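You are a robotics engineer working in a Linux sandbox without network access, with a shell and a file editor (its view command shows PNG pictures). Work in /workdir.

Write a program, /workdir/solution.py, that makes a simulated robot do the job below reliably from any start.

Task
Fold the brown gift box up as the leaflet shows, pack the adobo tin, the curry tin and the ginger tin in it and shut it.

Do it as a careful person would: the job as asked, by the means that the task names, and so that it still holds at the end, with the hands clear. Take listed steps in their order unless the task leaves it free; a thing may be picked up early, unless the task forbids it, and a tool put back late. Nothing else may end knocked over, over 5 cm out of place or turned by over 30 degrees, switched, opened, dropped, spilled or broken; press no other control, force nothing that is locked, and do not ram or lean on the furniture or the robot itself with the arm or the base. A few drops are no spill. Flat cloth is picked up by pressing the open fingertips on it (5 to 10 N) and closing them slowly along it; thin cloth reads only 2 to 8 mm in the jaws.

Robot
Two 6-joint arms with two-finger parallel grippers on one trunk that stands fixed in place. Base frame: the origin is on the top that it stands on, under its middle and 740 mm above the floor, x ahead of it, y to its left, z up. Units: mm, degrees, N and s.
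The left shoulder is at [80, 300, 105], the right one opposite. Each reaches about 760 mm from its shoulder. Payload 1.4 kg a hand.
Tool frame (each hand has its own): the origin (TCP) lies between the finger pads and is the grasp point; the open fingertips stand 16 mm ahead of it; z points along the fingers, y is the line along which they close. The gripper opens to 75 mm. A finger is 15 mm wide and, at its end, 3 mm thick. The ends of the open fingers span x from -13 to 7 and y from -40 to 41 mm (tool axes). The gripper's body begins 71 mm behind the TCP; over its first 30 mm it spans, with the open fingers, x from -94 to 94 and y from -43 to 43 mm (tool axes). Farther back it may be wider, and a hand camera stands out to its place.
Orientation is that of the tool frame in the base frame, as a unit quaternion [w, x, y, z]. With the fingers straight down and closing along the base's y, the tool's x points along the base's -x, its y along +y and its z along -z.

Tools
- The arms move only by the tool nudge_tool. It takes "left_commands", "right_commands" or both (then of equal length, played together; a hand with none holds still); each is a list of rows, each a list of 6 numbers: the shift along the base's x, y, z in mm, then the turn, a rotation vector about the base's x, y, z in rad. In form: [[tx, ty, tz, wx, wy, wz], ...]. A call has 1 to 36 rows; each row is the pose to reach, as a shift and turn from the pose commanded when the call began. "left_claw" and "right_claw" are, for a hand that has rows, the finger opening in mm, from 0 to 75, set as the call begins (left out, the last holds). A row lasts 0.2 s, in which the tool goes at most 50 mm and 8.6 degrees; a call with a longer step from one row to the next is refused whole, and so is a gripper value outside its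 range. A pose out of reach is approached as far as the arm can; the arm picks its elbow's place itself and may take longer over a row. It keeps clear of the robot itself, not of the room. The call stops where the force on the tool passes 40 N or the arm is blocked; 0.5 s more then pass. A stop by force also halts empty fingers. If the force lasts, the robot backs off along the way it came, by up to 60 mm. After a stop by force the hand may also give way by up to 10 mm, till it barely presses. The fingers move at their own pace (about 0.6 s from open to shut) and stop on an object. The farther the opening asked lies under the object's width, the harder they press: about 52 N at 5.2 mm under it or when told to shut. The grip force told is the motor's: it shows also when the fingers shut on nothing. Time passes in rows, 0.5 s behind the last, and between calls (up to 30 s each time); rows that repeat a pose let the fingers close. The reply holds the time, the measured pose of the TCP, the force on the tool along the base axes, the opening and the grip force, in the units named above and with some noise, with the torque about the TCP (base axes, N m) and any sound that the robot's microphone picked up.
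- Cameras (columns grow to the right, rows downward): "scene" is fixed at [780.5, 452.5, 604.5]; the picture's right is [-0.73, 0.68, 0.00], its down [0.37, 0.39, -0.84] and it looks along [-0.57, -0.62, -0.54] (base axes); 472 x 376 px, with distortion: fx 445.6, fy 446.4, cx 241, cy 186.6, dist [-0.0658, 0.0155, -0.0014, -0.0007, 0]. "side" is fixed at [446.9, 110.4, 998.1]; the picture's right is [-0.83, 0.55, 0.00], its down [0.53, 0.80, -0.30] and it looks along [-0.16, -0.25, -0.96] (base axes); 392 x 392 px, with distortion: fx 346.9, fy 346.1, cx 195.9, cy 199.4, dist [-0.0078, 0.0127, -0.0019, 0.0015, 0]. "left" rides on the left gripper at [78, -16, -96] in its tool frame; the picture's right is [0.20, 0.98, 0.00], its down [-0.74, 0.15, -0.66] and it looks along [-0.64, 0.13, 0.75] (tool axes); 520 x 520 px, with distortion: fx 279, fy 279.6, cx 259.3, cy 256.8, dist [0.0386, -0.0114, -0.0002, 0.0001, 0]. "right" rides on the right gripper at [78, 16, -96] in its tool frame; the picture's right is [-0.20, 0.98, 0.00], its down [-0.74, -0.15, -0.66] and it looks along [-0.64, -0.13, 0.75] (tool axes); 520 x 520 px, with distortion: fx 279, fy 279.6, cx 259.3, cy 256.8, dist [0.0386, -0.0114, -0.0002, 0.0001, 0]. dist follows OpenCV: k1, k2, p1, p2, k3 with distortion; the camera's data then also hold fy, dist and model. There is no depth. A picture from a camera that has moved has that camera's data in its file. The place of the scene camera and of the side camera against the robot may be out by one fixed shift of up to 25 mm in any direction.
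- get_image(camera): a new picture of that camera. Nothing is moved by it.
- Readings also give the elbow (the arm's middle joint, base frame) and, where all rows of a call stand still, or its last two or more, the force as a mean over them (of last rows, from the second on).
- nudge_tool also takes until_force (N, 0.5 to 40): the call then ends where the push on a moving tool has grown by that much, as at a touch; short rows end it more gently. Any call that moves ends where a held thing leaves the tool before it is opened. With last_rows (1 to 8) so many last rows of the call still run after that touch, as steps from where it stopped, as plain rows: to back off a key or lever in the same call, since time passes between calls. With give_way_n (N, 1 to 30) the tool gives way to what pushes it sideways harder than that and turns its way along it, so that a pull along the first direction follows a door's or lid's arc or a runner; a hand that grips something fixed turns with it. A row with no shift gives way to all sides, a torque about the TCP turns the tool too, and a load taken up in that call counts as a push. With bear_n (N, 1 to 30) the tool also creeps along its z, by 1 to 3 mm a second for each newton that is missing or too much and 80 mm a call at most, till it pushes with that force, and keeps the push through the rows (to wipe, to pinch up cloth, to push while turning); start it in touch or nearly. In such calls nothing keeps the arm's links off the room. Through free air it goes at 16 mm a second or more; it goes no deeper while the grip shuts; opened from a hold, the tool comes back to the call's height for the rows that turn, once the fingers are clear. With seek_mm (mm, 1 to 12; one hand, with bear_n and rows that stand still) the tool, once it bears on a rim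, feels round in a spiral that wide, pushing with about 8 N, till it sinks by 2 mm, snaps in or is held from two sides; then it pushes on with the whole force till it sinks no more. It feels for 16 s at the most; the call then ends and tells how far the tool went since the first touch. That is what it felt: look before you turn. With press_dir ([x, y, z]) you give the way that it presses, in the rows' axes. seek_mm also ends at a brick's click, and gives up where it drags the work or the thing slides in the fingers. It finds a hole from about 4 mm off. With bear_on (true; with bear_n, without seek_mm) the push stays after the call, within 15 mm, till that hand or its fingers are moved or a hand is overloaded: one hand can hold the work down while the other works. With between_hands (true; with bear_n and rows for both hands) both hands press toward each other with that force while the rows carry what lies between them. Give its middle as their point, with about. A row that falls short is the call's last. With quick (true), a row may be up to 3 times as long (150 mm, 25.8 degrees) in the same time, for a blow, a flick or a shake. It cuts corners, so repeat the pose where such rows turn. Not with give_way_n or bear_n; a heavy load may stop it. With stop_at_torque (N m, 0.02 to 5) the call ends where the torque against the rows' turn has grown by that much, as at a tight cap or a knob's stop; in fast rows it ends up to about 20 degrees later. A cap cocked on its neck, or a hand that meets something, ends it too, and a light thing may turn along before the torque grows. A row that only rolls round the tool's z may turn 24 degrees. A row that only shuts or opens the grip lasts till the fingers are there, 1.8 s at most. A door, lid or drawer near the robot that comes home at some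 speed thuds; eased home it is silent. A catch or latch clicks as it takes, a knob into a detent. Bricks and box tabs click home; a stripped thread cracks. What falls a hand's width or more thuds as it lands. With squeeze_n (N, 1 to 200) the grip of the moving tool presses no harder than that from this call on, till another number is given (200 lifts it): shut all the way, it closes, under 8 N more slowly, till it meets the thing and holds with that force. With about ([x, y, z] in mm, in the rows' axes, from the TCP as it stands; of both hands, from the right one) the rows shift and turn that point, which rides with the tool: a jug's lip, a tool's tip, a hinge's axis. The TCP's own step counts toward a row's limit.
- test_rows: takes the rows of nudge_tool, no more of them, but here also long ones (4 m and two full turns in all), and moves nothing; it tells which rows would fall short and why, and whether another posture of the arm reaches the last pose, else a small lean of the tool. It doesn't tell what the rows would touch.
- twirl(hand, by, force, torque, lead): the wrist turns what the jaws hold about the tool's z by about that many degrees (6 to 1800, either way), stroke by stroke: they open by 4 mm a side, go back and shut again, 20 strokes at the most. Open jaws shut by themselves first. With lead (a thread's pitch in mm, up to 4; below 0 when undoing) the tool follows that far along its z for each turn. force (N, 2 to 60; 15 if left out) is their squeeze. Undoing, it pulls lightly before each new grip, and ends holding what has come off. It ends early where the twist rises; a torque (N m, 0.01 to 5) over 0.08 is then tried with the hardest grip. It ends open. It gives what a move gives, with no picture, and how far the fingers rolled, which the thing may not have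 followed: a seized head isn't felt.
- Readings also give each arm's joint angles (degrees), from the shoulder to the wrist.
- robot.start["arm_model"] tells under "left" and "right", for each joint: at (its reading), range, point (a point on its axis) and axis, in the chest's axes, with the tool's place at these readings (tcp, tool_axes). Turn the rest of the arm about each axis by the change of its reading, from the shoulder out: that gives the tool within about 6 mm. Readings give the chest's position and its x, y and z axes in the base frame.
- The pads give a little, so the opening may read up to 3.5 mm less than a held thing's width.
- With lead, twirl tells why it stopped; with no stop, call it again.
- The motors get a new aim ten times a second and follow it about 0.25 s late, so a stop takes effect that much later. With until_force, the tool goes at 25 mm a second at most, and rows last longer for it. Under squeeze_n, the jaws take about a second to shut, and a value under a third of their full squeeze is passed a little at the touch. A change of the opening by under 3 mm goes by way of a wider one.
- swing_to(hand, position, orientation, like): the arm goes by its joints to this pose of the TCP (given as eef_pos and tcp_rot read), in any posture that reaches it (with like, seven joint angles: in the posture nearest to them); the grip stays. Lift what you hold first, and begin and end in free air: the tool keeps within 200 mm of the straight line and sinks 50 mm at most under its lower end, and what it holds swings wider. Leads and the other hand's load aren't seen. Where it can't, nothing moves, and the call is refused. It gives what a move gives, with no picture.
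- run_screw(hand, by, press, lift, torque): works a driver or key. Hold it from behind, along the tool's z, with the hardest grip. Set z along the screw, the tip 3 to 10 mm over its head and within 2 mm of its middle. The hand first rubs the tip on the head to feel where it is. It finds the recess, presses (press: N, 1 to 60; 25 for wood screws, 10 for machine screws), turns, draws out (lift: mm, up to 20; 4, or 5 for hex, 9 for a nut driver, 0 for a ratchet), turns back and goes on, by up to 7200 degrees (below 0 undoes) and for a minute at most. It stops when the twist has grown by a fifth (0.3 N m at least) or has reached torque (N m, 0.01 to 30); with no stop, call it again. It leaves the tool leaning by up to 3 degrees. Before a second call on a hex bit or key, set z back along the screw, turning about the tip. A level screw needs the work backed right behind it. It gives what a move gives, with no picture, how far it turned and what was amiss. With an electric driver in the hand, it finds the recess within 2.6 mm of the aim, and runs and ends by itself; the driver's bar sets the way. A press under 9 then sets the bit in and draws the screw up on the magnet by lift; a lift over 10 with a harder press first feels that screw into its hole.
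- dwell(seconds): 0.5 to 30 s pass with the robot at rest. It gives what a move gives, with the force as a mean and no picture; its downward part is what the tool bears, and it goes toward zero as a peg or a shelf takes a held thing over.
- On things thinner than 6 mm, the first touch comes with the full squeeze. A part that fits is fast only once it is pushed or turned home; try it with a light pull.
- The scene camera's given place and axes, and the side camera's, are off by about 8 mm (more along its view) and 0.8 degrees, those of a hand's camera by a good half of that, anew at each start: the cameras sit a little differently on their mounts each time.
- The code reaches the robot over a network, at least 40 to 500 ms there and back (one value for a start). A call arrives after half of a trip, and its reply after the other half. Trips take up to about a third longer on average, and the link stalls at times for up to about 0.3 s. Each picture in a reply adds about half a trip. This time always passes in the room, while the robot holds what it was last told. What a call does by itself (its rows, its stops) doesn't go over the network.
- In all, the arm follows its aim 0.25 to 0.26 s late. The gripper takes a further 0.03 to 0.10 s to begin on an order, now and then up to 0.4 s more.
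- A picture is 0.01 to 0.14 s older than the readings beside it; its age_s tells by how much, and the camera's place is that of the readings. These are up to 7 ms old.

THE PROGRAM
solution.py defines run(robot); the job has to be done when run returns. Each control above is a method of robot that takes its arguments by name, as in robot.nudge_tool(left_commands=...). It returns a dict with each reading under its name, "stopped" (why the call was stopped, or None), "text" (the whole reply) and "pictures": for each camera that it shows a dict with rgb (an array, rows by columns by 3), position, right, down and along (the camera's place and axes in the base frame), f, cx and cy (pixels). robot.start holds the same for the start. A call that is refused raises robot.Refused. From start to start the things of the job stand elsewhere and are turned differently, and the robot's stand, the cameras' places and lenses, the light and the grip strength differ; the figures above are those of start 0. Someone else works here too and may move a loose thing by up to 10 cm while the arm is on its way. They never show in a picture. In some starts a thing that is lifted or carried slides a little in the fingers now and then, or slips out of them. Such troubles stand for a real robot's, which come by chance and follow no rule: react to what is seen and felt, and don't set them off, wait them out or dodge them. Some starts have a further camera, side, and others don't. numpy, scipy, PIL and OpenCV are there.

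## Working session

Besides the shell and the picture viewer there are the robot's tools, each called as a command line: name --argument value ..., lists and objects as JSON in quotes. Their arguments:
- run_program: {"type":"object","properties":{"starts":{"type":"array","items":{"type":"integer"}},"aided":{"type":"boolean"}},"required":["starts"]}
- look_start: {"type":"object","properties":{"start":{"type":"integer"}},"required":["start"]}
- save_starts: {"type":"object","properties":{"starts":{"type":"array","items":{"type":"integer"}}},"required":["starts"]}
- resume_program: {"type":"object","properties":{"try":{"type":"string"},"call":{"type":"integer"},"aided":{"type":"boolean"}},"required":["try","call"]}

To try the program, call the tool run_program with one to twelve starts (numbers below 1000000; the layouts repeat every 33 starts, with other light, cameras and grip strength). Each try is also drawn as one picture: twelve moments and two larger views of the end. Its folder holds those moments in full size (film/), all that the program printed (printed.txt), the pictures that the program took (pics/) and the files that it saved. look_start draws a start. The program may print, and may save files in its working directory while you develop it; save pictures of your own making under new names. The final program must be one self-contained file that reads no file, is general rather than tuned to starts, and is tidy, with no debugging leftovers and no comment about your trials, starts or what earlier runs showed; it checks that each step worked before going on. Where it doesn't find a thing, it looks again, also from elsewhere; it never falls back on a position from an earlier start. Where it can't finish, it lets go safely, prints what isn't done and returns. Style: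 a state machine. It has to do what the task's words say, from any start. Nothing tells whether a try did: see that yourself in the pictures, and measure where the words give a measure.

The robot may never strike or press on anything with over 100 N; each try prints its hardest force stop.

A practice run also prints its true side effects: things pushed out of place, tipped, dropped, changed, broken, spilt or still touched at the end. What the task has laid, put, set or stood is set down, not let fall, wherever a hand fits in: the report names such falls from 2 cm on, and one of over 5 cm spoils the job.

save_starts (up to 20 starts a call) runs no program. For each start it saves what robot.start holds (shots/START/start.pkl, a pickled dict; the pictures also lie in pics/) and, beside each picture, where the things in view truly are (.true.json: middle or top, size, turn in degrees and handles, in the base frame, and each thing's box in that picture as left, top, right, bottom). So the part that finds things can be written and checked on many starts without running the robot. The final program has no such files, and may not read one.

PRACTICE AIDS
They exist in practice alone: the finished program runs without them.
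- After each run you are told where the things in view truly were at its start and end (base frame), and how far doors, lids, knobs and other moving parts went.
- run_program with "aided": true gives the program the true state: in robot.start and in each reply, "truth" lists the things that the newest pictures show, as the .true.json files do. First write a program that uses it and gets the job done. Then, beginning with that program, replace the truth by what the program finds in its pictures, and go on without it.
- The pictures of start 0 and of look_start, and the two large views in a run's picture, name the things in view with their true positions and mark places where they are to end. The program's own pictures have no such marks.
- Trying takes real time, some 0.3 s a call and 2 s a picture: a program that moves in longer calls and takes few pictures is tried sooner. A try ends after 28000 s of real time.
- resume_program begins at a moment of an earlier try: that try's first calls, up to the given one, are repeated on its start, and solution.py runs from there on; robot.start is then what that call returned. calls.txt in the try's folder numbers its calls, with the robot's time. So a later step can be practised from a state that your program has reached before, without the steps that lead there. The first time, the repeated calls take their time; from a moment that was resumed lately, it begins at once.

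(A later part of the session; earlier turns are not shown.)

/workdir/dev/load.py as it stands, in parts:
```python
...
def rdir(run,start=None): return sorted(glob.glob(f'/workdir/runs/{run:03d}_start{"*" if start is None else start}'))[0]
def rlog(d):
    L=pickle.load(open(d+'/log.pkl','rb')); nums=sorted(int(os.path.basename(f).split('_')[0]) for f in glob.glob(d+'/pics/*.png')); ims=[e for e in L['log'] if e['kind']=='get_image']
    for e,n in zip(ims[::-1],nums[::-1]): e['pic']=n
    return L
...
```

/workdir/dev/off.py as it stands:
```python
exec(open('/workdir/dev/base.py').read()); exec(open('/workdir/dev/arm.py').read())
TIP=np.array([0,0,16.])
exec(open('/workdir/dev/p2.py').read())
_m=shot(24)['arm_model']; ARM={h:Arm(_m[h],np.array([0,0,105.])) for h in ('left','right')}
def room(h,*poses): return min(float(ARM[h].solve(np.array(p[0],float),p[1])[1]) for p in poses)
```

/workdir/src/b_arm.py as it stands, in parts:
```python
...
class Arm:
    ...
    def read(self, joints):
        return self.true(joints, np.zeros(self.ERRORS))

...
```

```bash
cd /workdir; cat src/d_world.py
```

```text
# ------------------------------------------------------------------------------------------------------------- seeing

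def ramp(values, low, high):
    return np.clip((values - low) / (high - low), 0, 1)


def balanced(rgb):
    """The picture, smoothed and with its colour cast taken out: a good part of any picture shows grey things."""
    image = cv2.GaussianBlur(np.asarray(rgb, np.float32), (0, 0), 0.7)
    logs = np.log(image[::3, ::3].reshape(-1, 3) + 8)
    logs = logs[(logs[:, 1] > np.log(45)) & (logs.max(1) < np.log(245))]
    if len(logs) < 100:
        return image
    greys = logs[np.argsort(logs[:, 0] - logs[:, 2])[len(logs) // 12:len(logs) // 3]]
    cast = np.median(greys - greys.mean(1, keepdims=True), axis=0)
    return image * np.exp(-np.clip(cast, -0.15, 0.15)).astype(np.float32)


def warmth(colours):
    """How surely colours are those of card or wood, and not of the grey table or the robot."""
    red, green, blue = np.moveaxis(colours + 8, -1, 0)
    return ramp(np.log(red / blue), 0.12, 0.26) * ramp(np.log(green / blue), 0.03, 0.11) * ramp(red, 35, 60)


def cardness(colours):
    """How surely colours are those of lit card, which is yellower than the floor."""
    red, green, blue = np.moveaxis(colours + 8, -1, 0)
    return warmth(colours) * ramp(0.9 * np.log(green / blue) - np.log(red / green), -0.05, 0.03)


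class View:
    """A picture, its lens and its camera's pose as given and as estimated, with the robot's shape at that time."""

    def __init__(self, camera, picture, joints, robot):
        self.camera, self.joints, self.robot = camera, joints, robot
        self.image = balanced(picture["rgb"])
        axes = np.column_stack([picture["right"], picture["down"], picture["along"]])
        self.given = self.eye = Aim(np.array(picture["position"], float), Rotation.from_matrix(axes).as_matrix())
        self.matrix = np.array([[picture["f"], 0, picture["cx"]], [0, picture.get("fy", picture["f"]), picture["cy"]], [0, 0, 1.0]])
        self.dist = np.array(picture.get("dist", np.zeros(5)), float)

    def imagined(self, arm, joints, robot):
        """The view that this hand's camera would have at other joint readings."""
        other, now, then = copy.copy(self), arm.read(self.joints), arm.read(joints)
        other.joints, other.robot = joints, robot
        other.given = self.given.turned(then.axes @ now.axes.T, now.place).shifted(then.place - now.place)
        return other

    def depths(self, points):
        return (points - self.eye.place) @ self.eye.axes[:, 2]

    def project(self, points):
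        local = (points - self.eye.place) @ self.eye.axes
        x, y = np.moveaxis(local[..., :2] / np.maximum(local[..., 2:], 1), -1, 0)
        square = np.minimum(x * x + y * y, 2)
        k1, k2, p1, p2, k3 = self.dist
        gain = 1 + square * (k1 + square * (k2 + square * k3))
        bent = np.stack([x * gain + 2 * p1 * x * y + p2 * (square + 2 * x * x), y * gain + 2 * p2 * x * y + p1 * (square + 2 * y * y)], -1)
        return bent * np.diag(self.matrix)[:2] + self.matrix[:2, 2]

    def on_plane(self, pixels, height):
        flat = cv2.undistortPoints(np.reshape(pixels, (-1, 1, 2)).astype(float), self.matrix, self.dist)[:, 0]
        rays = np.c_[flat, np.ones(len(flat))] @ self.eye.axes.T
        return self.eye.place + rays * ((height - self.eye.place[2]) / np.minimum(rays[:, 2:], -1e-3))

    def frames(self, points, border=4):
        pixels = self.project(points)
        return (self.depths(points) > 30) & (pixels > border).all(-1) & (pixels < np.array(self.image.shape[1::-1]) - border).all(-1)

    def shows(self, points):
        """Whether points are in the picture and not behind the robot."""
        rays = np.reshape(points - self.eye.place, (-1, 3))
        toward = self.robot.centres - self.eye.place
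        along = unit(rays) @ toward.T
        covered = (along > 0) & (along < norm(rays)[:, None] + self.robot.radii) & (norm(toward) ** 2 - along ** 2 < self.robot.radii ** 2)
        return self.frames(points) & ~covered.any(1).reshape(points.shape[:-1])

    def uncovered(self):
        """An image that is 1 where the robot does not hide the table."""
        height, width = self.image.shape[:2]
        grid = np.mgrid[4:height:8, 4:width:8][::-1].transpose(1, 2, 0)
        return cv2.resize(self.shows(self.on_plane(grid, 0)).reshape(grid.shape[:2]).astype(np.float32), (width, height))

    def sample(self, pixels, image=None):
        """The picture's values at these pixels, given in rows."""
        grid = np.reshape(pixels, (-1, pixels.shape[-2], 2)).astype(np.float32)
        values = cv2.remap(self.image if image is None else image, grid, None, cv2.INTER_LINEAR, borderMode=cv2.BORDER_REPLICATE)
        return values.reshape(pixels.shape[:-1] + values.shape[2:])


class Outline:
    """The points of the box's rims that should show as edges in a view."""

    def __init__(self, view, box, panels=None):
        eye = view.eye.place
        chosen = np.flatnonzero(np.isin(RIM_PANEL, RIM_PANEL if panels is None else panels))
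        upper = box.local(eye)[RIM_PANEL[chosen], 0, 2] > 0
        points = box.points(RIM_PANEL[chosen], np.c_[RIM[chosen], CARD * upper])
        shown = view.shows(points)
        chosen, points = chosen[shown], points[shown]
        turns = box.turns[RIM_PANEL[chosen]]
        outward = np.einsum("nij,nj->ni", turns[..., :2], RIM_NORMAL[chosen])
        along = np.cross(turns[..., 2], outward)
        aside = np.cross(along, unit(points - eye))
        aside *= np.sign((aside * outward).sum(1))[:, None]
        millimetres = view.depths(points) / view.matrix[0, 0]
        stride = unit(aside) * (2.5 + 1.5 * millimetres)[:, None]
        inside, beyond = (box.hits(eye, points + sign * stride).min(0) for sign in (-1, 1))
        near = 5 + (norm(stride) + 2) / np.maximum(abs((unit(points - eye) * turns[..., 2]).sum(1)), 0.1)
        keep = (abs(inside) < near) & (beyond > near) & (norm(aside) > 0.3)
        self.points, self.millimetres, self.free = points[keep], millimetres[keep], np.isinf(beyond[keep])
        self.panels, self.edges = RIM_PANEL[chosen][keep], RIM_EDGE[chosen][keep]
        self.pixels = view.project(self.points)
        self.normals = unit(view.project(self.points + along[keep]) - self.pixels)[:, ::-1] * [1, -1]
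        self.normals *= np.sign(((view.project(self.points + stride[keep]) - self.pixels) * self.normals).sum(1))[:, None]
        self.slopes = ((view.project(self.points[:, None] + np.eye(3)) - self.pixels[:, None]) * self.normals[:, None]).sum(-1)
        self.noise = np.hypot(0.45, 0.6 / self.millimetres)
        self.shares = np.where(self.free, 1, 0.4) * np.minimum(1, 3 / np.bincount(self.edges)[self.edges])

    def candidates(self, view, reach, count=4):
        """The offsets in pixels and the weights of the likeliest card edges on each point's normal."""
        steps = np.arange(-reach - 3, reach + 4)
        tangents = self.normals[:, None, ::-1] * [1, -1]
        grid = self.pixels[:, None] + self.normals[:, None] * steps[:, None]
        before, middle, after = (view.sample(grid + shift * tangents) for shift in (-1.5, 0, 1.5))
        colours = (before + middle + after) / 3
        across = norm(colours[:, 2:] - colours[:, :-2]) / 2
        contrast = (across - norm(after - before)[:, 1:-1] / 3) / (norm(colours[:, 1:-1]) + 40)
        left, centre, right = across[:, 1:-3], across[:, 2:-2], across[:, 3:-1]
        warm = warmth(colours)
        weights = ((centre > left) & (centre >= right)) * ramp(contrast[:, 2:-2], 0.012, 0.07) * warm[:, :-6]
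        weights *= np.where(self.free[:, None], 1 - 0.6 * warm[:, 6:], 0.6)
        offsets = steps[3:-3] + (left - right) / np.minimum(2 * (left + right - 2 * centre), -1e-6)
        best = np.argsort(-weights, axis=1)[:, :count]
        return np.take_along_axis(np.clip(offsets, -reach, reach), best, 1), np.take_along_axis(weights, best, 1)

    def likelihoods(self, view):
        """How well each point lies on an edge, from 0 to 1."""
        offsets, weights = self.candidates(view, 6)
        return (ramp(weights, 0, 0.3) * np.exp(-(offsets / (1 + 2 * self.noise[:, None])) ** 2)).max(1)

    def evidence(self, view):
        """Counts the points that lie on an edge against those that don't."""
        return (self.likelihoods(view) - 0.35) @ (np.where(self.free, 1, 0.6) / np.maximum(self.millimetres, 1)) if len(self.points) else 0


def best_alignment(effects, offsets, weights, outline, starts, blurs):
    """Finds the standard normal variables whose effects bring most points onto edges, from several starts."""
    variables = starts
    for blur in blurs:
        noise = np.hypot(outline.noise, blur)
        misses = offsets - (variables @ effects.T)[..., None]
        fits = weights * np.exp(-0.5 * (misses / (1.5 * noise[:, None])) ** 2)
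        total = fits.sum(-1) + 0.03
        trust = fits.sum(-1) / total * outline.shares / noise ** 2
        targets = (fits * offsets).sum(-1) / (total - 0.03 + 1e-9)
        scores = np.log(total) @ np.sqrt(outline.shares) - 0.5 * (variables ** 2).sum(1)
        weighted = np.swapaxes(effects * trust[..., None], 1, 2)
        variables = np.linalg.solve(weighted @ effects + np.eye(effects.shape[1]), weighted @ targets[..., None])[..., 0]
    best = scores.argmax()
    return variables[best], trust[best]


class World:
    """One Gaussian estimate of the arms' errors, the cameras' errors, the box's pose and its crease angles."""
    ARM_USUAL = [0, 0, 0, 0, 0, 0, 6, 0, -1.5, 0, -0.8, 0, 0, 0, 0.5, 0.27, 0.4, 0.4]
    ARM_SPREAD = [1.4, 1.4, 1.4, 2, 2, 2, 3.5, 3.5, 2, 0.3, 0.3, 0.7, 0.7, 1, 0.12, 0.12, 0.12, 0.12]
    PARTS = {"left arm": ARM_SPREAD, "right arm": ARM_SPREAD,
             "left": [5] * 3 + [0.4] * 3, "right": [5] * 3 + [0.4] * 3,
             "scene": [16] * 3 + [0.9] * 3, "side": [16] * 3 + [0.9] * 3,
             "shake": [0.6] * 3 + [0.12] * 3,
             "pose": [0, 0, 0, 0.1, 0.02, 0.02], "creases": [0.2] * len(NAMES)}

    def __init__(self, arms):
        self.arms = arms
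        spread = np.concatenate(list(self.PARTS.values()))
        ends = np.cumsum([len(part) for part in self.PARTS.values()])
        self.at = {name: np.arange(end - len(part), end) for (name, part), end in zip(self.PARTS.items(), ends)}
        self.covariance = np.diag(spread ** 2)
        self.set_mean(np.r_[self.ARM_USUAL, self.ARM_USUAL, np.zeros(len(spread) - 2 * Arm.ERRORS)])
        self.random = np.random.default_rng(0)

    def set_mean(self, mean):
        self.mean = mean
        for hand in HANDS:
            self.arms[hand].error = mean[self.at[hand + " arm"]]

    def reset(self, indices, values, spreads):
        self.mean[indices] = values
        self.covariance[indices] = self.covariance[:, indices] = 0
        self.covariance[indices, indices] = np.square(spreads)

    @property
    def pose(self):
        return self.mean[self.at["pose"][:3]]

    def box(self):
        return Box(self.mean[self.at["pose"]], self.mean[self.at["creases"]])

    def angle(self, name):
        return self.mean[self.creases(name)[0]]

    def creases(self, *names):
        return self.at["creases"][[NAMES.index(name) for name in names]]

    def expect_pose(self, pose, spread, rocking=0.3):
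        """The box is now near this pose, to so many millimetres; it may stand off level by so many degrees."""
        self.reset(self.at["pose"], [*pose, 0, 0, 0], [spread, spread, 0.4 * spread, 1.2 * rocking, rocking, rocking])

    def expect_angles(self, angles, spread):
        self.reset(self.creases(*angles), list(angles.values()), [spread] * len(angles))

    def eye(self, view, mean):
        """The camera's true pose for these values."""
        error, eye = mean[self.at[view.camera]], view.given
        if view.camera not in HANDS:
            return Aim(eye.place + error[:3], turn(error[3:]) @ eye.axes)
        arm, error = self.arms[view.camera], error + mean[self.at["shake"]]
        read, true = arm.read(view.joints), arm.true(view.joints, mean[self.at[view.camera + " arm"]])
        return Aim(true.place + true.axes @ ((eye.place - read.place) @ read.axes + error[:3]),
                   true.axes @ turn(error[3:]) @ read.axes.T @ eye.axes)

    def orient(self, view):
        view.eye = self.eye(view, self.mean)
        return view

    def eye_motions(self, view):
        """The shift and the turn in radians of the camera for a unit change of each value."""
        motions, eye = np.zeros((6, len(self.mean))), self.eye(view, self.mean)
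        parts = [view.camera] + ([view.camera + " arm", "shake"] if view.camera in HANDS else [])
        for index in np.concatenate([self.at[part] for part in parts]):
            moved = self.eye(view, self.mean + 0.1 * (np.arange(len(self.mean)) == index))
            motions[:, index] = np.r_[moved.place - eye.place, np.radians(turn_between(eye.axes, moved.axes))] / 0.1
        return motions

    def effects(self, view, outline, eye_motions):
        """How far each point of an outline moves along its normal for a unit change of each value."""
        effects = -np.c_[outline.slopes, np.cross(outline.points - view.eye.place, outline.slopes)] @ eye_motions
        own = np.r_[self.at["pose"], self.at["creases"]]
        effects[:, own] = np.einsum("nvi,ni->nv", self.box().motions(outline.panels, outline.points), outline.slopes)
        return effects

    def root(self):
        values, vectors = np.linalg.eigh(self.covariance)
        return vectors * np.sqrt(np.maximum(values, 0))

    def correct(self, view, least=0.45):
        """Fits the box's outline to a picture and keeps the result if it is good; gives the share of points that fit."""
        self.reset(self.at["shake"], 0, self.PARTS["shake"])
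        prior, root, eye_motions = self.mean.copy(), self.root(), self.eye_motions(view)
        variables = np.zeros(len(prior))
        for starts, widest in ((48, 70), (6, 12), (1, 5)):
            outline = Outline(self.orient(view), self.box())
            if outline.free.sum() < 8:
                self.set_mean(prior)
                return None
            effects = self.effects(view, outline, eye_motions) @ root
            basis = np.linalg.svd(effects, full_matrices=False)[2][:24].T
            reach = int(min(widest, 4 + 2.5 * np.percentile(norm(effects), 90)))
            offsets, weights = outline.candidates(view, reach)
            guesses = variables @ basis + self.random.normal(size=(starts, basis.shape[1])) * np.linspace(0, reach > 12 or 0.3, starts)[:, None]
            found, trust = best_alignment(effects @ basis, offsets + (effects @ variables)[:, None], weights, outline, guesses,
                                          np.r_[np.geomspace(reach / 4, 0.3, 8), 0, 0])
            variables = basis @ found
            self.set_mean(prior + root @ variables)
        outline = Outline(self.orient(view), self.box())
        fit = outline.likelihoods(view)[outline.free].mean() if outline.free.any() else 0
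        if fit < least:
            self.set_mean(prior)
        else:
            self.covariance = root @ np.linalg.solve(effects.T @ (effects * trust[:, None]) + np.eye(len(prior)), root.T)
        return fit

    def measure(self, effects, misses, noise):
        gain = np.linalg.solve(effects @ self.covariance @ effects.T + noise ** 2 * np.eye(len(misses)), effects @ self.covariance).T
        self.set_mean(self.mean + gain @ misses)
        self.covariance = self.covariance - gain @ effects @ self.covariance

    def search(self, views, centre, spread):
        """The pose within a spread of a centre at which the box best covers what looks like card in the views."""
        box, home, probes = self.box(), Frame(self.pose), []
        inner, outer = box.rim(-8)[::3], box.rim(14)[::3]
        for view in map(self.orient, views):
            beside = outer[np.isinf(box.hits(view.eye.place, outer, 6).min(0))]
            points = home.inside(np.vstack([inner, beside]))
            signs = np.r_[np.full(len(inner), 1 / len(inner)), np.full(len(beside), -1 / len(beside))]
            probes.append((view, points, signs, (cardness(view.image) - 0.5) * view.uncovered()))
        poses = centre + self.random.uniform(-1, 1, (5000, 3)) * spread
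        for scatter in (14, 9, 5, 3, 0):
            frames, scores = Frame(poses), 0
            for view, points, signs, image in probes:
                moved = frames.points(points)
                scores = scores + (view.sample(view.project(moved), image) * view.frames(moved)) @ signs
            best = poses[np.argsort(-scores)[:25]]
            poses = np.vstack([best, np.repeat(best, 20, 0) + self.random.normal(size=(500, 3)) * [1, 1, 0.35] * scatter])
        return best[0]

    def scan(self, views, name, angles):
        """The evidence in these views for each of these angles of a crease."""
        moved, creases = np.flatnonzero(MOVED_BY[:, NAMES.index(name)]), self.mean[self.at["creases"]]
        boxes = [Box(self.mean[self.at["pose"]], np.where(np.array(NAMES) == name, angle, creases)) for angle in angles]
        return np.sum([[Outline(view, box, moved).evidence(view) for box in boxes] for view in map(self.orient, views)], axis=0)

    def read_creases(self, views, expected):
        """Sets creases to the angles that the views show, else to the expected ones; gives those that they don't show."""
        unseen = []
        for name in sorted(expected, key=NAMES.index):
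            angles = np.arange(-55 if "ear" in name or "wing" in name else -5, 116, 2.5)
            evidence = self.scan(views, name, angles)
            scores = evidence - np.minimum(((angles - expected[name]) / 10) ** 2, 4)
            best = scores.argmax()
            if evidence[best] > 3 and scores[best] > scores[abs(angles - angles[best]) > 12].max() + 2:
                self.expect_angles({name: angles[best]}, 2.5)
            else:
                self.expect_angles({name: expected[name]}, 8)
                unseen.append(name)
        return unseen

    def track(self, views, spread, rocking):
        """Finds the box in these views: near its last pose, or farther off if that fits them clearly better."""
        mean, covariance, last, outcomes = self.mean, self.covariance, self.pose, []
        for pose, width, handicap in ((last, spread, 0), (self.search(views, last, (130, 130, 35)), 12, 8)):
            if outcomes and norm((pose - self.pose) * [1, 1, 2]) < 14:
                break
            self.set_mean(mean.copy())
            self.covariance = covariance.copy()
            self.expect_pose(pose, width, rocking)
            for view in views:
                self.correct(view)
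            evidence = sum(Outline(self.orient(view), self.box()).evidence(view) for view in views)
            outcomes.append((evidence - handicap, self.mean, self.covariance))
        _, mean, self.covariance = max(outcomes, key=lambda outcome: outcome[0])
        self.set_mean(mean)

    def sight_fingertips(self, views):
        """Finds the open fingertips in a hand's pictures, which tells how its camera sits; gives whether they were found."""
        view = self.orient(views[-1])
        lit = np.max([(seen.image[..., 0] - seen.image[..., 2]) for seen in views], axis=0)
        tips = np.array([[6, -39, 16], [6, 39, 16]])
        found = []
        for column, row in view.project(self.on_tool(view, tips)).astype(int):
            patch = lit[max(row - 45, 0):row + 60, max(column - 50, 0):column + 50]
            ground = np.median(patch[:12])
            _, blobs = cv2.connectedComponents((patch < 0.55 * ground).astype(np.uint8))
            finger = blobs == np.bincount(blobs[-1], blobs[-1] > 0).argmax()
            top = finger.any(1).argmax()
            if ground < 30 or top < 4:
                return False
            found.append([np.nonzero(finger[top:top + 2])[1].mean() + max(column - 50, 0), top - 0.5 + max(row - 45, 0)])
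        self.reset(self.at["shake"], 0, self.PARTS["shake"])
        points, mount = self.on_tool(self.orient(view), tips), self.at[view.camera]
        slopes = np.swapaxes(view.project(points[:, None] + np.eye(3)) - view.project(points)[:, None], 1, 2).reshape(4, 3)
        effects = np.zeros((4, len(self.mean)))
        effects[:, mount] = -np.c_[slopes, np.cross(np.repeat(points, 2, 0) - view.eye.place, slopes)] @ self.eye_motions(view)[:, mount]
        self.measure(effects, (found - view.project(points)).ravel(), 1.0)
        return True

    def gain(self, view, parts):
        """How much a picture from this view would tell about these values."""
        outline = Outline(self.orient(view), self.box())
        if outline.free.sum() < 25:
            return 0
        effects = self.effects(view, outline, self.eye_motions(view)) * (np.sqrt(outline.shares) / outline.noise)[:, None]
        root = self.root()
        after = root @ np.linalg.solve(root.T @ effects.T @ effects @ root + np.eye(len(root)), root.T)
        before, after = (np.linalg.slogdet(c[np.ix_(parts, parts)] + 0.01 * np.eye(len(parts)))[1] for c in (self.covariance, after))
        return before - after

    def on_tool(self, view, points):
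        tool = self.arms[view.camera].true(view.joints)
        return tool.place + points @ tool.axes.T


TINS = {"adobo tin": (135, 35), "curry tin": (17, 12), "ginger tin": (268, 32)}
TIN_RADIUS, TIN_HEIGHT, BOARD_HEIGHT = 25.5, 18, 8
TIN_GAPS = (42, 56)


def ground_grid(centre, reach, grain, height):
    steps = np.arange(-reach, reach + 1, grain)
    return np.stack(np.broadcast_arrays(centre[0] + steps[:, None], centre[1] + steps, height), -1).astype(float)


def tin_likeness(colours, name):
    """How surely colours have the hue of this tin."""
    hue, saturation, value = np.moveaxis(cv2.cvtColor(colours, cv2.COLOR_RGB2HSV), -1, 0)
    wanted, tolerance = TINS[name]
    least = 0.55 if wanted < 60 else 0.2
    return ramp(-abs(wrapped(hue - wanted)), -tolerance, -0.7 * tolerance) * ramp(saturation, least - 0.1, least + 0.05) * ramp(value, 25, 45)


def find_tin(views, name, centre, reach, grain, floor=BOARD_HEIGHT, edge=None):
    """The middle of the tin that stands on a floor of this height within reach of a centre, or None."""
    grid = ground_grid(centre, reach + 45, grain, floor + 0.6 * TIN_HEIGHT)
    away = norm(ground_grid((0, 0), 45 // grain * grain, grain, 0))
    disc, ring = ((part / part.sum()).astype(np.float32) for part in (away < TIN_RADIUS - 3, abs(away - 40) < 4))
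    allowed = (norm(grid[..., :2] - centre[:2]) < reach) & (edge.overhang(grid) < -10 if edge else True)
    best, place = 0.22, None
    for view in views:
        shown = view.shows(grid).astype(np.float32)
        colours = view.sample(view.project(grid))
        alike = (tin_likeness(colours, name) * shown).astype(np.float32)
        around = np.maximum(alike, (warmth(colours) * shown).astype(np.float32) * (floor > CARD))
        scores = (cv2.filter2D(alike, -1, disc) - cv2.filter2D(around, -1, ring)) * allowed
        peak = np.unravel_index(scores.argmax(), scores.shape)
        if scores[peak] > best:
            blob = grid[(alike > 0.4) & (norm(grid - grid[peak]) < 38)][:, :2].astype(np.float32)
            hull = cv2.moments(cv2.convexHull(blob))
            best, place = scores[peak], np.array([hull["m10"] / hull["m00"], hull["m01"] / hull["m00"], floor + TIN_HEIGHT / 2])
    return place


class TableEdge(NamedTuple):
    """The table's front edge: the direction off the table, and how far out in that direction it lies."""
    outward: np.ndarray
    distance: float

    @property
    def heading(self):
        return math.degrees(math.atan2(self.outward[1], self.outward[0]))

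    def overhang(self, points):
        return points @ self.outward - self.distance

    @staticmethod
    def find(views, box):
        """The longest straight border near the box that has grey table inside and wooden floor outside, or None."""
        grid, points, slopes = ground_grid(box.centre, 480, 3, 0), [], []
        for view in views:
            clear = view.shows(grid) & (norm(grid - view.eye.place) < 2.6 * view.eye.place[2])
            clear[clear] = np.isinf(box.hits(view.eye.place, grid[clear], 12).min(0))
            warm = warmth(view.sample(view.project(grid))).astype(np.float32)
            slope = np.stack([cv2.Sobel(warm, -1, 0, 1), cv2.Sobel(warm, -1, 1, 0), 0 * warm], -1)
            border = (norm(slope) > 2) & (cv2.erode(clear.astype(np.uint8), np.ones((5, 5))) > 0)
            border &= ((view.eye.place - grid) * unit(slope)).sum(-1) < 0.2 * view.eye.place[2]
            points.append(grid[border])
            slopes.append(unit(slope[border]))
        points, slopes = np.vstack(points), np.vstack(slopes)
        most, best = 0, None
        for outward in turn_about(2, np.arange(-55, 56.0))[..., 0]:
            facing = points[slopes @ outward > 0.9]
            for distance in np.unique(np.round(facing @ outward / 4)) * 4:
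                on = facing[abs(facing @ outward - distance) < 5]
                length = len(np.unique(np.round(on @ np.cross(UP, outward) / 10))) * 10
                score = length * np.exp(-abs(distance - box.centre @ outward) / 300)
                if score > most and length >= 150 and distance > box.centre @ outward:
                    most, best = score, (on, outward)
        if best is None:
            return None
        on, rough = best
        outward = np.cross(np.linalg.svd(on - on.mean(0), full_matrices=False)[2][0], UP)
        outward *= np.sign(outward @ rough)
        return TableEdge(outward, on.mean(0) @ outward)
```

```bash
cd /workdir; cat tmp/cb.py; cat tmp/off.py; cat tmp/tr.py; cat dev/load.py; OMP_NUM_THREADS=1 python3 tmp/cb.py 091
```

```text
exec(open('dev/load.py').read())
import re
run=int(sys.argv[1])
for d in sorted(glob.glob(f'runs/{run:03d}_*'),key=lambda d:int(d.split('start')[1])):
    N=open(d+'/notes.txt').read(); m=re.search(r'== (\d+) crease_back',N)
    if not m: continue
    n=int(m[1]); L=rlog(d); S=L['start']; arms={h:Arm(S['arm_model'][h],np.array(S['chest position'])) for h in HANDS}; w=World(arms)
    print('##',d[5:],re.findall(r'station (\[.*\]) room (\S+)',N[:m.start()])[-1], 'L',re.findall(r' L (\S+)',N[:m.start()])[-1])
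    T={}
    for e in L['log']:
        for t in e['reply'].get('truth') or []: T[''.join(x[0] for x in t['name'].replace('brown gift box ','').split())]=(e['n'],t.get('now',t.get('tilt')))
        if not n+2<e['n']<n+14 or e['kind']=='get_image': continue
        w.set_mean(e['mean']); r=e['reply']; t=str(e['n'])
        for h in HANDS:
            if h+'_commands' in e['args']:
                F=Frame(w.pose,SIDE[h]); p=F.local(arms[h].true(rq(r,h))); t+=f" {h[0]}{p.tip.round().astype(int)}"
                if len(e['args'][h+'_commands'])>12: t+=f" q{rq(r,h).round().astype(int)}"
        t+=' '+' '.join(f"{k}={T[k][1]:.0f}" for k in ('bgb','bw','l','lbe','rbe') if k in T and T[k][0]==e['n'])
        s=re.search(r'short by ([\d.]+)',r['text']); t+=' '+(r['stopped'] or '')[15:50]+(f" short {s[1]} "+re.search(r'row \d+: ([^;]*)',r['text'])[1][-12:] if s else '')
        if e['kind']=='dwell' or s or r['stopped'] or ' q' in t: print('  ',t)
exec(open('dev/load.py').read())
def off(run,s,n):
    L=rlog(rdir(run,s)); S=L['start'] if 'arm_model' in L['start'] else shot(s%33)
    arms={h:Arm(S['arm_model'][h],np.array(S['chest position'])) for h in HANDS}
    e=[e for e in L['log'] if e['n']==n][0]; r=e['reply']
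    for h in HANDS:
        if h+'_commands' in e['args']:
            c=e['sent'][0][h]; q=rq(r,h); a,b=arms[h].read(c),arms[h].read(q)
            print(run,s,n,h,'q',q.round(),'cmd-q',(c-q).round(),'mm',norm(a.place-b.place).round(),'deg',norm(turn_between(a.axes,b.axes)).round(),'F',r.get(h+'_mean force'),r[h+'_wrist_force'])
    for e in L['log']:
        if n<=e['n']<=n+3:
            T={t['name'].replace('brown gift box ',''):t for t in e['reply'].get('truth') or []}
            print('   ',e['n'],{k:T[k].get('now',T[k].get('tilt')) for k in ('brown gift box','back wall','lid','front wall','left back ear','right back ear') if k in T})
if __name__=='__main__':
    a=list(map(int,sys.argv[1:]))
    for i in range(0,len(a),3): off(*a[i:i+3])
"""tr.py run start from to [names] : per call, actual tip vs aim in the box frame"""
exec(open('dev/load.py').read())
run,s,a,b=map(int,sys.argv[1:5]); d=rdir(run,s); L=rlog(d); S=L['start'] if 'arm_model' in L['start'] else shot(s%33)
arms={h:Arm(S['arm_model'][h],np.array(S['chest position'])) for h in HANDS}; w=World(arms)
for e in L['log']:
    if not a<=e['n']<=b: continue
    w.set_mean(e['mean']); r=e['reply']
    if e['kind']=='get_image': print(e['n'],'pic',e['args']['camera']); continue
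    t=f"{e['n']}"+(' dwell' if e['kind']=='dwell' else '')
    for h in HANDS:
        if h+'_commands' in e['args']:
            F=Frame(w.pose,SIDE[h]); p=F.local(arms[h].true(rq(r,h))); g=F.local(arms[h].true(e['sent'][1][h][:6]))
            t+=f" {h[0]} tip{p.tip.round().astype(int)} off{(p.tip-g.tip).round().astype(int)} rot{turn_between(g.axes,p.axes).round().astype(int)} gap{r[h+'_finger_gap']:.1f}"+(f"<{e['args'][h+'_claw']:.0f}" if h+'_claw' in e['args'] else '')
    if 'squeeze_n' in e['args']: t+=f" sq{e['args']['squeeze_n']}"
    print(t,(r['stopped'] or '')[:60],'CLICK'*('click' in r['text']))
import sys,os,pickle,json,glob,time
for _f in sorted(glob.glob('/workdir/src/*.py')): exec(compile(open(_f).read(),_f,'exec'))
np.set_printoptions(suppress=True,precision=1,linewidth=180)
from PIL import Image
def shot(s): return pickle.load(open(f'/workdir/shots/{s}/start.pkl','rb'))
def truth(s):
    th={}
    for f in glob.glob(f'/workdir/shots/{s}/pics/*.true.json'):
        for t in json.load(open(f))['things']: th[t['name']]=t
    return th
def rundir(run): return sorted(glob.glob('/workdir/runs/*'))[run] if run<0 else glob.glob(f'/workdir/runs/{run:03d}_*')[0]
def runpic(run,name):
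    d=rundir(run); p=json.load(open(f'{d}/pics/{name}.json')); p['rgb']=np.array(Image.open(f'{d}/pics/{name}.png').convert('RGB')); return p
def runlog(run): return pickle.load(open(rundir(run)+'/log.pkl','rb'))
def drawn(world,view,scale=1,box=None):
    im=cv2.resize(np.clip(view.image,0,255).astype(np.uint8)[...,::-1],None,fx=scale,fy=scale,interpolation=cv2.INTER_CUBIC).copy()
    o=Outline(world.orient(view),box or world.box())
    if len(o.points):
        for p,l,f in zip(o.pixels,o.likelihoods(view),o.free):
            cv2.circle(im,tuple(((p+.5)*scale*4-2).round().astype(int)),5,((0,200,0) if f else (255,160,0)) if l>.4 else (0,0,255),-1,cv2.LINE_AA,2)
    return im
def sheet(ims,cols,w=400,labels=None,name='a'):
    ims=[cv2.resize(i,(w,int(w*i.shape[0]/i.shape[1])),interpolation=cv2.INTER_AREA) for i in ims]; h=max(i.shape[0] for i in ims)
    for i,l in zip(ims,labels or []): cv2.putText(i,str(l),(4,16),0,.55,(0,0,255),2)
    ims=[np.pad(i,((0,h-i.shape[0]),(0,0),(0,0))) for i in ims]
    while len(ims)%cols: ims.append(ims[0]*0)
    cv2.imwrite(f'/workdir/tmp/{name}.png',np.vstack([np.hstack(ims[i:i+cols]) for i in range(0,len(ims),cols)]))
def startviews(S):
    arms={h:Arm(S['arm_model'][h],np.array(S['chest position'])) for h in HANDS}; w=World(arms)
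    q={h:np.array(S[h+'_joint angles'])[Arm.JOINTS] for h in HANDS}; views={}
    for c,p in S['pictures'].items():
        balls=TRUNK.joined(*[arm_balls(arms[h],h,q[h],75).part(GRIPPER if h==c else slice(None)) for h in HANDS])
        views[c]=View(c,p,q.get(c),balls)
    return w,views
def rdir(run,start=None): return sorted(glob.glob(f'/workdir/runs/{run:03d}_start{"*" if start is None else start}'))[0]
def rlog(d):
    L=pickle.load(open(d+'/log.pkl','rb')); nums=sorted(int(os.path.basename(f).split('_')[0]) for f in glob.glob(d+'/pics/*.png')); ims=[e for e in L['log'] if e['kind']=='get_image']
    for e,n in zip(ims[::-1],nums[::-1]): e['pic']=n
    return L
def rpic(d,n,cam):
    p=json.load(open(f'{d}/pics/{n:03d}_{cam}.json')); p['rgb']=np.array(Image.open(f'{d}/pics/{n:03d}_{cam}.png').convert('RGB')); return p
def rq(reply,h): return np.array(reply[h+'_joint angles'])[Arm.JOINTS]
## 091_start1 ('[ 280. -225.  -89.]', '20') L 277,-242,274
   122 l[44 98 72] q[ 81  29 145 -81 108 -72] bgb=4 l=40 lbe=-5 rbe=-1 21 (left hand): the arm was blocked
   125 bgb=3 l=44 lbe=-4 rbe=-1 
   126 bgb=3 l=44 lbe=-4 rbe=-1 
   127 bgb=3 l=44 lbe=-4 rbe=-1 
   128 l[-65 100 131] q[ 49  12 114 -13  58 -24] bgb=1 l=22 lbe=-1 rbe=-1 
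## 091_start2 ('[ 350. -200.  -73.]', '25') L 354,-214,289
   115 l[43 98 65] q[ 79  38 137 -81 123 -78] bgb=2 l=58 lbe=-1 rbe=-1 
   116 bgb=3 l=58 lbe=-4 rbe=-1 
   117 bgb=3 l=57 lbe=-5 rbe=-1 
   118 bgb=3 l=57 lbe=-5 rbe=-1 
   119 l[-46  95 133] q[ 49   8 120 -13  76 -20] bgb=1 bw=80 l=26 lbe=-1 rbe=-1 
## 091_start4 ('[ 330. -206.  -79.]', '25') L 330,-221,283
   112 l[59 94 47] q[ 80  38 140 -82 114 -80] bgb=0 l=28 lbe=-18 rbe=-18 21 (left hand): the arm was blocked
   115 bgb=0 l=24 lbe=-32 rbe=-32 
   116 bgb=0 l=21 lbe=-43 rbe=-43 
   117 bgb=0 l=16 lbe=-62 rbe=-62 
   118 l[-47  96 131] q[ 48  10 118 -13  67 -23] bgb=0 bw=94 l=10 lbe=-34 rbe=-34 
## 091_start7 ('[ 297. -215.  -85.]', '21') L 289,-217,275
   110 l[51 96 60] q[ 80  32 148 -87 109 -81] bgb=3 l=55 lbe=-4 rbe=-1 
   111 bgb=4 l=55 lbe=-6 rbe=-1 
   112 bgb=4 l=55 lbe=-6 rbe=-1 
   113 bgb=4 l=55 lbe=-6 rbe=-1 
   114 l[-44  95 130] q[ 50   6 122 -15  66 -28] bgb=2 l=28 lbe=-1 rbe=-1 
## 091_start12 ('[355. 205. 253.]', '25') L 352,211,252
   113 r[62 93 42] q[ 82  40 137 -84 122 -80] bgb=0 l=29 lbe=-11 rbe=-11  short 8.0 robot's body
   114 l[-38 202  -3] r[64 93 40] bgb=0 l=28 lbe=-18 rbe=-18  short 34.0 robot's body
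   115 l[-40 203   3] bgb=0 l=26 lbe=-22 rbe=-22 6 (left hand): the arm was blocked;
   121 r[ 77 118  53] bgb=10 l=20 lbe=-16 rbe=-16  short 5.0 robot's body
## 091_start13 ('[ 275. -245.  -90.]', '17') L 264,-248,270
   132 l[60 91 72] q[ 84  32 144 -88 106 -78] bgb=3 l=52 lbe=-3 rbe=-1  short 6.0 robot's body
   133 l[61 91 72] r[-35 199  -2] bgb=3 l=53 lbe=-4 rbe=-1  short 32.0 robot's body
   134 r[-39 200   6] bgb=3 l=54 lbe=-4 rbe=-1 7 (right hand): the force on the to
## 091_start16 ('[358. 194. 252.]', '25') L 350,205,251
   111 r[44 96 78] q[ 82  34 139 -89 126 -72] bgb=2 l=49 lbe=-1 rbe=-2  short 25.0 robot's body
   113 r[48 93 74] bgb=1 l=51 lbe=-1 rbe=-2  short 36.0 robot's body
   119 r[64 90 77] bgb=1 lbe=-1 rbe=-2  short 13.0 robot's body
## 091_start22 ('[ 360. -281.  -71.]', '11') L 364,-295,293
   113 l[67 97 77] q[ 83  44 111 -60 128 -77] bgb=15 l=15 lbe=-5 rbe=-4 22 (left hand): the arm was blocked
   116 bgb=15 l=16 lbe=-5 rbe=-4 
   117 bgb=15 l=16 lbe=-6 rbe=-5 
   118 bgb=14 l=16 lbe=-6 rbe=-5 
   119 l[-46  96 130] q[ 56  22 102 -10  82 -19] bgb=1 l=6 lbe=-1 rbe=-1 
## 091_start31 ('[347. 184. 252.]', '23') L 340,196,251
   110 r[47 93 76] q[ 83  33 141 -87 125 -75] bgb=1 l=46 lbe=-1 rbe=-1  short 30.0 robot's body
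   112 r[47 93 76] bgb=1 l=47 lbe=-1 rbe=-1  short 23.0 robot's body
   116 r[59 87 75] bgb=2 lbe=-1 rbe=-1  short 5.0 robot's body
```

View /workdir/runs/091_start2/film/05_302s.png

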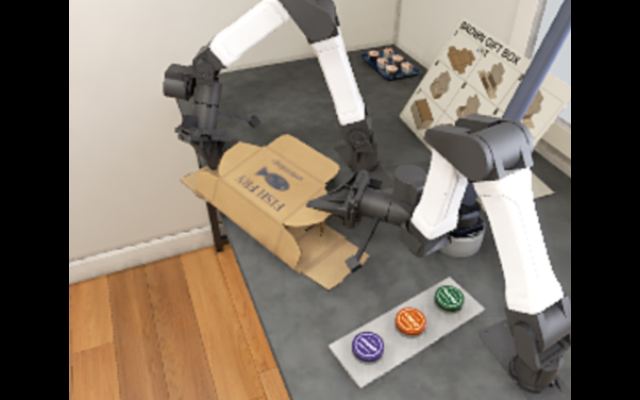

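```bash
cd /workdir; cat dev/b.sh dev/rs.py dev/ed.py; grep -h "would fall short" -r runs/*/printed.txt | head -5; python3 - <<'E'
exec(open('dev/load.py').read())
L=rlog(rdir(91,16))
for e in L['log']:
    if 'short by' in e['reply']['text']: print(e['n'],[l for l in e['reply']['text'].split('\n') if 'short by' in l]); 
E
```

```text
#!/bin/bash
# b.sh [extra files]: development build
cd /workdir; cat src/*.py dev/debug.py "$@" > solution.py; python3 -c "exec(open('solution.py').read())"
"""rs.py RUN START CALL STATE [STOP_STATE] [extra.py ...] : build solution.py that goes on at any call of a try"""
exec(open('/workdir/dev/load.py').read()); exec(open('/workdir/dev/debug.py').read())
import subprocess
run_,s,call,state=int(sys.argv[1]),int(sys.argv[2]),int(sys.argv[3]),sys.argv[4]
rest=sys.argv[5:]; extra=[a for a in rest if a.endswith('.py')]; stop=[a for a in rest if not a.endswith('.py')]
d=rdir(run_,s); snaps={int(os.path.basename(f).split('_')[1]):f for f in sorted(glob.glob(d+'/snap_*.pkl'),key=os.path.getmtime)}
n=max(k for k in snaps if k<=call); rec=Recorder.__new__(Recorder); job=loaded(open(snaps[n],'rb').read(),rec)
if n<call:
    log=[e for e in rlog(d)['log'] if e['n']<=call]
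    job.body.sent,job.body.goal,job.body.lead=log[-1]['sent']; job.world.set_mean(log[-1]['mean'].copy())
    pics=[e for e in log if e['kind']=='get_image']
    if pics: job.world.covariance=pics[-1]['cov'].astype(float)
    job.body.reply=dict([e for e in log if e['kind']!='get_image'][-1]['reply'],pictures=0)
else: job.body.reply=dict(job.body.reply,pictures=0)
job.state,job.calls=state,call
open('/workdir/tmp/snap.py','w').write(f"SNAP = {base64.b85encode(dumped(job)).decode()!r}\nSTOP_AT = {stop[0] if stop else None!r}\n")
subprocess.run(['/workdir/dev/b.sh','/workdir/tmp/snap.py',*extra]); print(os.path.basename(d),call,os.path.getsize('/workdir/solution.py'))
def edit(p,*pairs):
    p='/workdir/src/'+p if '/' not in p else p
    s=open(p).read()
    for a,b in pairs:
        assert s.count(a)==1,(p,a[:70],s.count(a)); s=s.replace(a,b)
    open(p,'w').write(s)
def between(p,start,end,new):
    p='/workdir/src/'+p if '/' not in p else p
    s=open(p).read(); assert s.count(start)==1,(start,s.count(start)); i=s.index(start); j=s.index(end,i+1) if end else len(s)
    open(p,'w').write(s[:i]+new+s[j:])
{'stopped': None, 'text': 'left hand would fall short: row 1, 2 (row 1: joint 4 at its end (1 is at the shoulder); short by 70.0 mm and 0.0 degrees; no clear posture reaches the last pose from here)', 'left hand would fall short': 'row 1, 2 (row 1: joint 4 at its end (1 is at the shoulder); short by 70.0 mm and 0.0 degrees; no clear posture reaches the last pose from here)', 'truth': [{'name': 'brown gift box', 'centre': [286.0, -243.0, 2.0], 'size': [206.0, 128.0, 3.0], 'yaw': 59.0, 'tilt': 0, 'foot_top_z': [0.0, 3.0]}, {'name': 'adobo tin', 'centre': [342.0, 112.0, 17.0], 'size': [51.0, 51.0, 18.0], 'yaw': 40.0, 'tilt': 0, 'foot_top_z': [8.0, 26.0]}, {'name': 'brown gift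 box inside', 'top': [282.0, -241.0, 3.0], 'size': [162.0, 101.0], 'yaw': 59.0}, {'name': 'curry tin', 'centre': [276.0, 170.0, 17.0], 'size': [51.0, 51.0, 18.0], 'yaw': 49.0, 'tilt': 0, 'foot_top_z': [8.0, 26.0]}, {'name': 'ginger tin', 'centre': [209.0, 227.0, 17.0], 'size': [51.0, 51.0, 18.0], 'yaw': 58.0, 'tilt': 0, 'foot_top_z': [8.0, 26.0]}, {'name': 'white tin board', 'centre': [276.0, 170.0, 4.0], 'size': [90.0, 270.0, 8.0], 'yaw': 49.0, 'tilt': 0, 'foot_top_z': [0.0, 8.0]}, {'name': 'gift box leaflet', 'centre': [-164.0, -219.0, 133.0], 'size': [420.0, 193.0, 265.0], 'yaw': 88.0, 'tilt': 0, 'foot_top_z': [0.0, 265.0]}, {'name': 'brown gift box tuck flap', 'centre': [43.0, -97.0, 2.0], 'handles': [[25.0, -87.0, 2.0]], 'moves': 'turns', 'axis': [0.51, 0.86, 0.0], 'pivot': [68.0, -112.0, 2.0], 'now': -0.0, 'shut_open': [90.0, 0.0]}, {'name': 'brown gift box lid', 'centre': [121.0, -144.0, 2.0], 'moves': 'turns', 'axis': [0.51, 0.86, 0.0], 'pivot': [175.0, -176.0, 2.0], 'now': 0.0, 'shut_open': [90.0, 0.0]}, {'name': 'brown gift box left lid wing', 'centre': [61.0, -244.0, 2.0], 'handles': [[37.0, -257.0, 2.0]], 'moves': 'turns', 'axis': [-0.86, 0.51, 0.0], 'pivot': [76.0, -224.0, 2.0], 'now': 0.0, 'shut_open': [90.0, 0.0]}, {'name': 'brown gift box right lid wing', 'centre': [180.0, -44.0, 2.0], 'handles': [[181.0, -17.0, 2.0]], 'moves': 'turns', 'axis': [0.86, -0.51, 0.0], 'pivot': [170.0, -66.0, 2.0], 'now': 0.0, 'shut_open': [90.0, 0.0]}, {'name': 'brown gift box back wall', 'centre': [203.0, -193.0, 2.0], 'moves': 'turns', 'axis': [0.51, 0.86, 0.0], 'pivot': [231.0, -210.0, 2.0], 'now': -0.0, 'shut_open': [90.0, 0.0]}, {'name': 'brown gift box left back ear', 'centre': [138.0, -304.0, 2.0], 'handles': [[129.0, -326.0, 2.0]], 'moves': 'turns', 'axis': [-0.86, 0.51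, 0.0], 'pivot': [151.0, -278.0, 2.0], 'now': 0.0, 'shut_open': [90.0, 0.0]}, {'name': 'brown gift box right inner wall', 'centre': [392.0, -65.0, 2.0], 'handles': [[404.0, -44.0, 2.0]], 'moves': 'turns', 'axis': [0.86, -0.51, 0.0], 'pivot': [376.0, -92.0, 2.0], 'now': 0.0, 'shut_open': [90.0, 0.0]}, {'name': 'brown gift box right back ear', 'centre': [270.0, -83.0, 2.0], 'handles': [[285.0, -65.0, 2.0]], 'moves': 'turns', 'axis': [0.86, -0.51, 0.0], 'pivot': [253.0, -107.0, 2.0], 'now': 0.0, 'shut_open': [90.0, 0.0]}, {'name': 'brown gift box right wall top', 'centre': [374.0, -95.0, 2.0], 'moves': 'turns', 'axis': [0.86, -0.51, 0.0], 'pivot': [372.0, -98.0, 2.0], 'now': 0.0, 'shut_open': [90.0, 0.0]}], 'pictures': {}}
{'stopped': None, 'text': "right hand would fall short: row 23, 24 (row 23: the arm would meet the robot's body; short by 25.0 mm and 0.0 degrees; no clear posture reaches the last pose from here; it does with the tool turned by [-8.0, 12.0, 5.0] degrees about the base axes)", 'right hand would fall short': "row 23, 24 (row 23: the arm would meet the robot's body; short by 25.0 mm and 0.0 degrees; no clear posture reaches the last pose from here; it does with the tool turned by [-8.0, 12.0, 5.0] degrees about the base axes)", 'truth': [{'name': 'brown gift box', 'centre': [459.0, -221.0, 7.0], 'size': [206.0, 128.0, 3.0], 'yaw': 75.0, 'tilt': 4, 'foot_top_z': [0.0, 13.0]}, {'name': 'adobo tin', 'centre': [277.0, 308.0, 17.0], 'size': [51.0, 51.0, 18.0], 'yaw': 20.0, 'tilt': 0, 'foot_top_z': [8.0, 26.0]}, {'name': 'brown gift box inside', 'top': [455.0, -220.0, 8.0], 'size': [162.0, 101.0], 'yaw': 75.0}, {'name': 'curry tin', 'centre': [234.0, 385.0, 17.0], 'size': [51.0, 51.0, 18.0], 'yaw': 29.0, 'tilt': 0, 'foot_top_z': [8.0, 26.0]}, {'name': 'ginger tin',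 'centre': [192.0, 462.0, 17.0], 'size': [51.0, 51.0, 18.0], 'yaw': 38.0, 'tilt': 0, 'foot_top_z': [8.0, 26.0]}, {'name': 'brown gift box front wall', 'centre': [521.0, -236.0, 43.0], 'moves': 'turns', 'axis': [-0.25, -0.97, 0.01], 'pivot': [521.0, -237.0, 11.0], 'now': 86.9, 'shut_open': [90.0, 0.0]}, {'name': 'brown gift box left front ear', 'centre': [489.0, -361.0, 43.0], 'handles': [[483.0, -383.0, 40.0]], 'moves': 'turns', 'axis': [0.01, -0.01, -1.0], 'pivot': [496.0, -333.0, 45.0], 'now': -0.1, 'shut_open': [90.0, 0.0]}, {'name': 'brown gift box left outer wall', 'centre': [425.0, -352.0, 8.0], 'moves': 'turns', 'axis': [-0.97, 0.25, -0.06], 'pivot': [433.0, -321.0, 8.0], 'now': -1.3, 'shut_open': [90.0, 0.0]}, {'name': 'brown gift box left wall top', 'centre': [416.0, -387.0, 7.0], 'moves': 'turns', 'axis': [-0.97, 0.25, -0.06], 'pivot': [417.0, -384.0, 7.0], 'now': -0.1, 'shut_open': [90.0, 0.0]}, {'name': 'brown gift box right front ear', 'centre': [553.0, -112.0, 41.0], 'handles': [[559.0, -89.0, 36.0]], 'moves': 'turns', 'axis': [-0.01, 0.01, 1.0], 'pivot': [546.0, -139.0, 43.0], 'now': -0.3, 'shut_open': [90.0, 0.0]}, {'name': 'brown gift box back wall', 'centre': [366.0, -196.0, 4.0], 'moves': 'turns', 'axis': [0.25, 0.97, -0.01], 'pivot': [397.0, -205.0, 3.0], 'now': 6.5, 'shut_open': [90.0, 0.0]}, {'name': 'brown gift box left inner wall', 'centre': [407.0, -421.0, 7.0], 'handles': [[401.0, -445.0, 6.0]], 'moves': 'turns', 'axis': [-0.97, 0.25, -0.06], 'pivot': [415.0, -390.0, 7.0], 'now': -0.1, 'shut_open': [90.0, 0.0]}, {'name': 'brown gift box left back ear', 'centre': [335.0, -321.0, 6.0], 'handles': [[333.0, -345.0, 6.0]], 'moves': 'turns', 'axis': [-0.97, 0.25, 0.05], 'pivot': [340.0, -293.0, 5.0], 'now': 0.4, 'shut_open': [90.0, 0.0]}, {'name': 'brown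 gift box right outer wall', 'centre': [493.0, -89.0, 6.0], 'moves': 'turns', 'axis': [0.97, -0.25, 0.06], 'pivot': [485.0, -121.0, 6.0], 'now': 1.1, 'shut_open': [90.0, 0.0]}, {'name': 'brown gift box right wall top', 'centre': [502.0, -54.0, 6.0], 'moves': 'turns', 'axis': [0.97, -0.25, 0.06], 'pivot': [501.0, -58.0, 6.0], 'now': 0.9, 'shut_open': [90.0, 0.0]}, {'name': 'brown gift box right back ear', 'centre': [399.0, -72.0, 3.0], 'handles': [[409.0, -51.0, 3.0]], 'moves': 'turns', 'axis': [0.97, -0.25, -0.05], 'pivot': [390.0, -100.0, 3.0], 'now': 1.2, 'shut_open': [90.0, 0.0]}], 'pictures': {}}
60 left hand would fall short: row 1 (row 1: the arm would meet the other arm; short by 14.0 mm and 0.0 degrees; another posture of the arm reaches the last pose)
40 left hand would fall short: row 1 (row 1: the arm would meet the other arm; short by 49.0 mm and 0.0 degrees; another posture of the arm reaches the last pose)
right hand would fall short: row 1 (row 1: the arm would meet the other arm; short by 21.0 mm and 0.0 degrees; another posture of the arm reaches the last pose)
111 ["right hand out of reach, approached as far as the arm can: row 16 (row 16: the arm would meet the robot's body; short by 25.0 mm and 7.0 degrees)"]
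113 ["right hand out of reach, approached as far as the arm can: row 2 (row 2: the arm would meet the robot's body; short by 36.0 mm and 7.0 degrees)"]
119 ["right hand out of reach, approached as far as the arm can: row 1 (row 1: the arm would meet the robot's body; short by 13.0 mm and 1.0 degrees)"]
120 ["right hand out of reach, approached as far as the arm can: row 3 (row 3: the arm would meet the robot's body; short by 36.0 mm and 2.0 degrees)"]
125 ['right hand out of reach, approached as far as the arm can: row 19 (row 19: joint 6 at its end (1 is at the shoulder); short by 17.0 mm and 5.0 degrees)']
```

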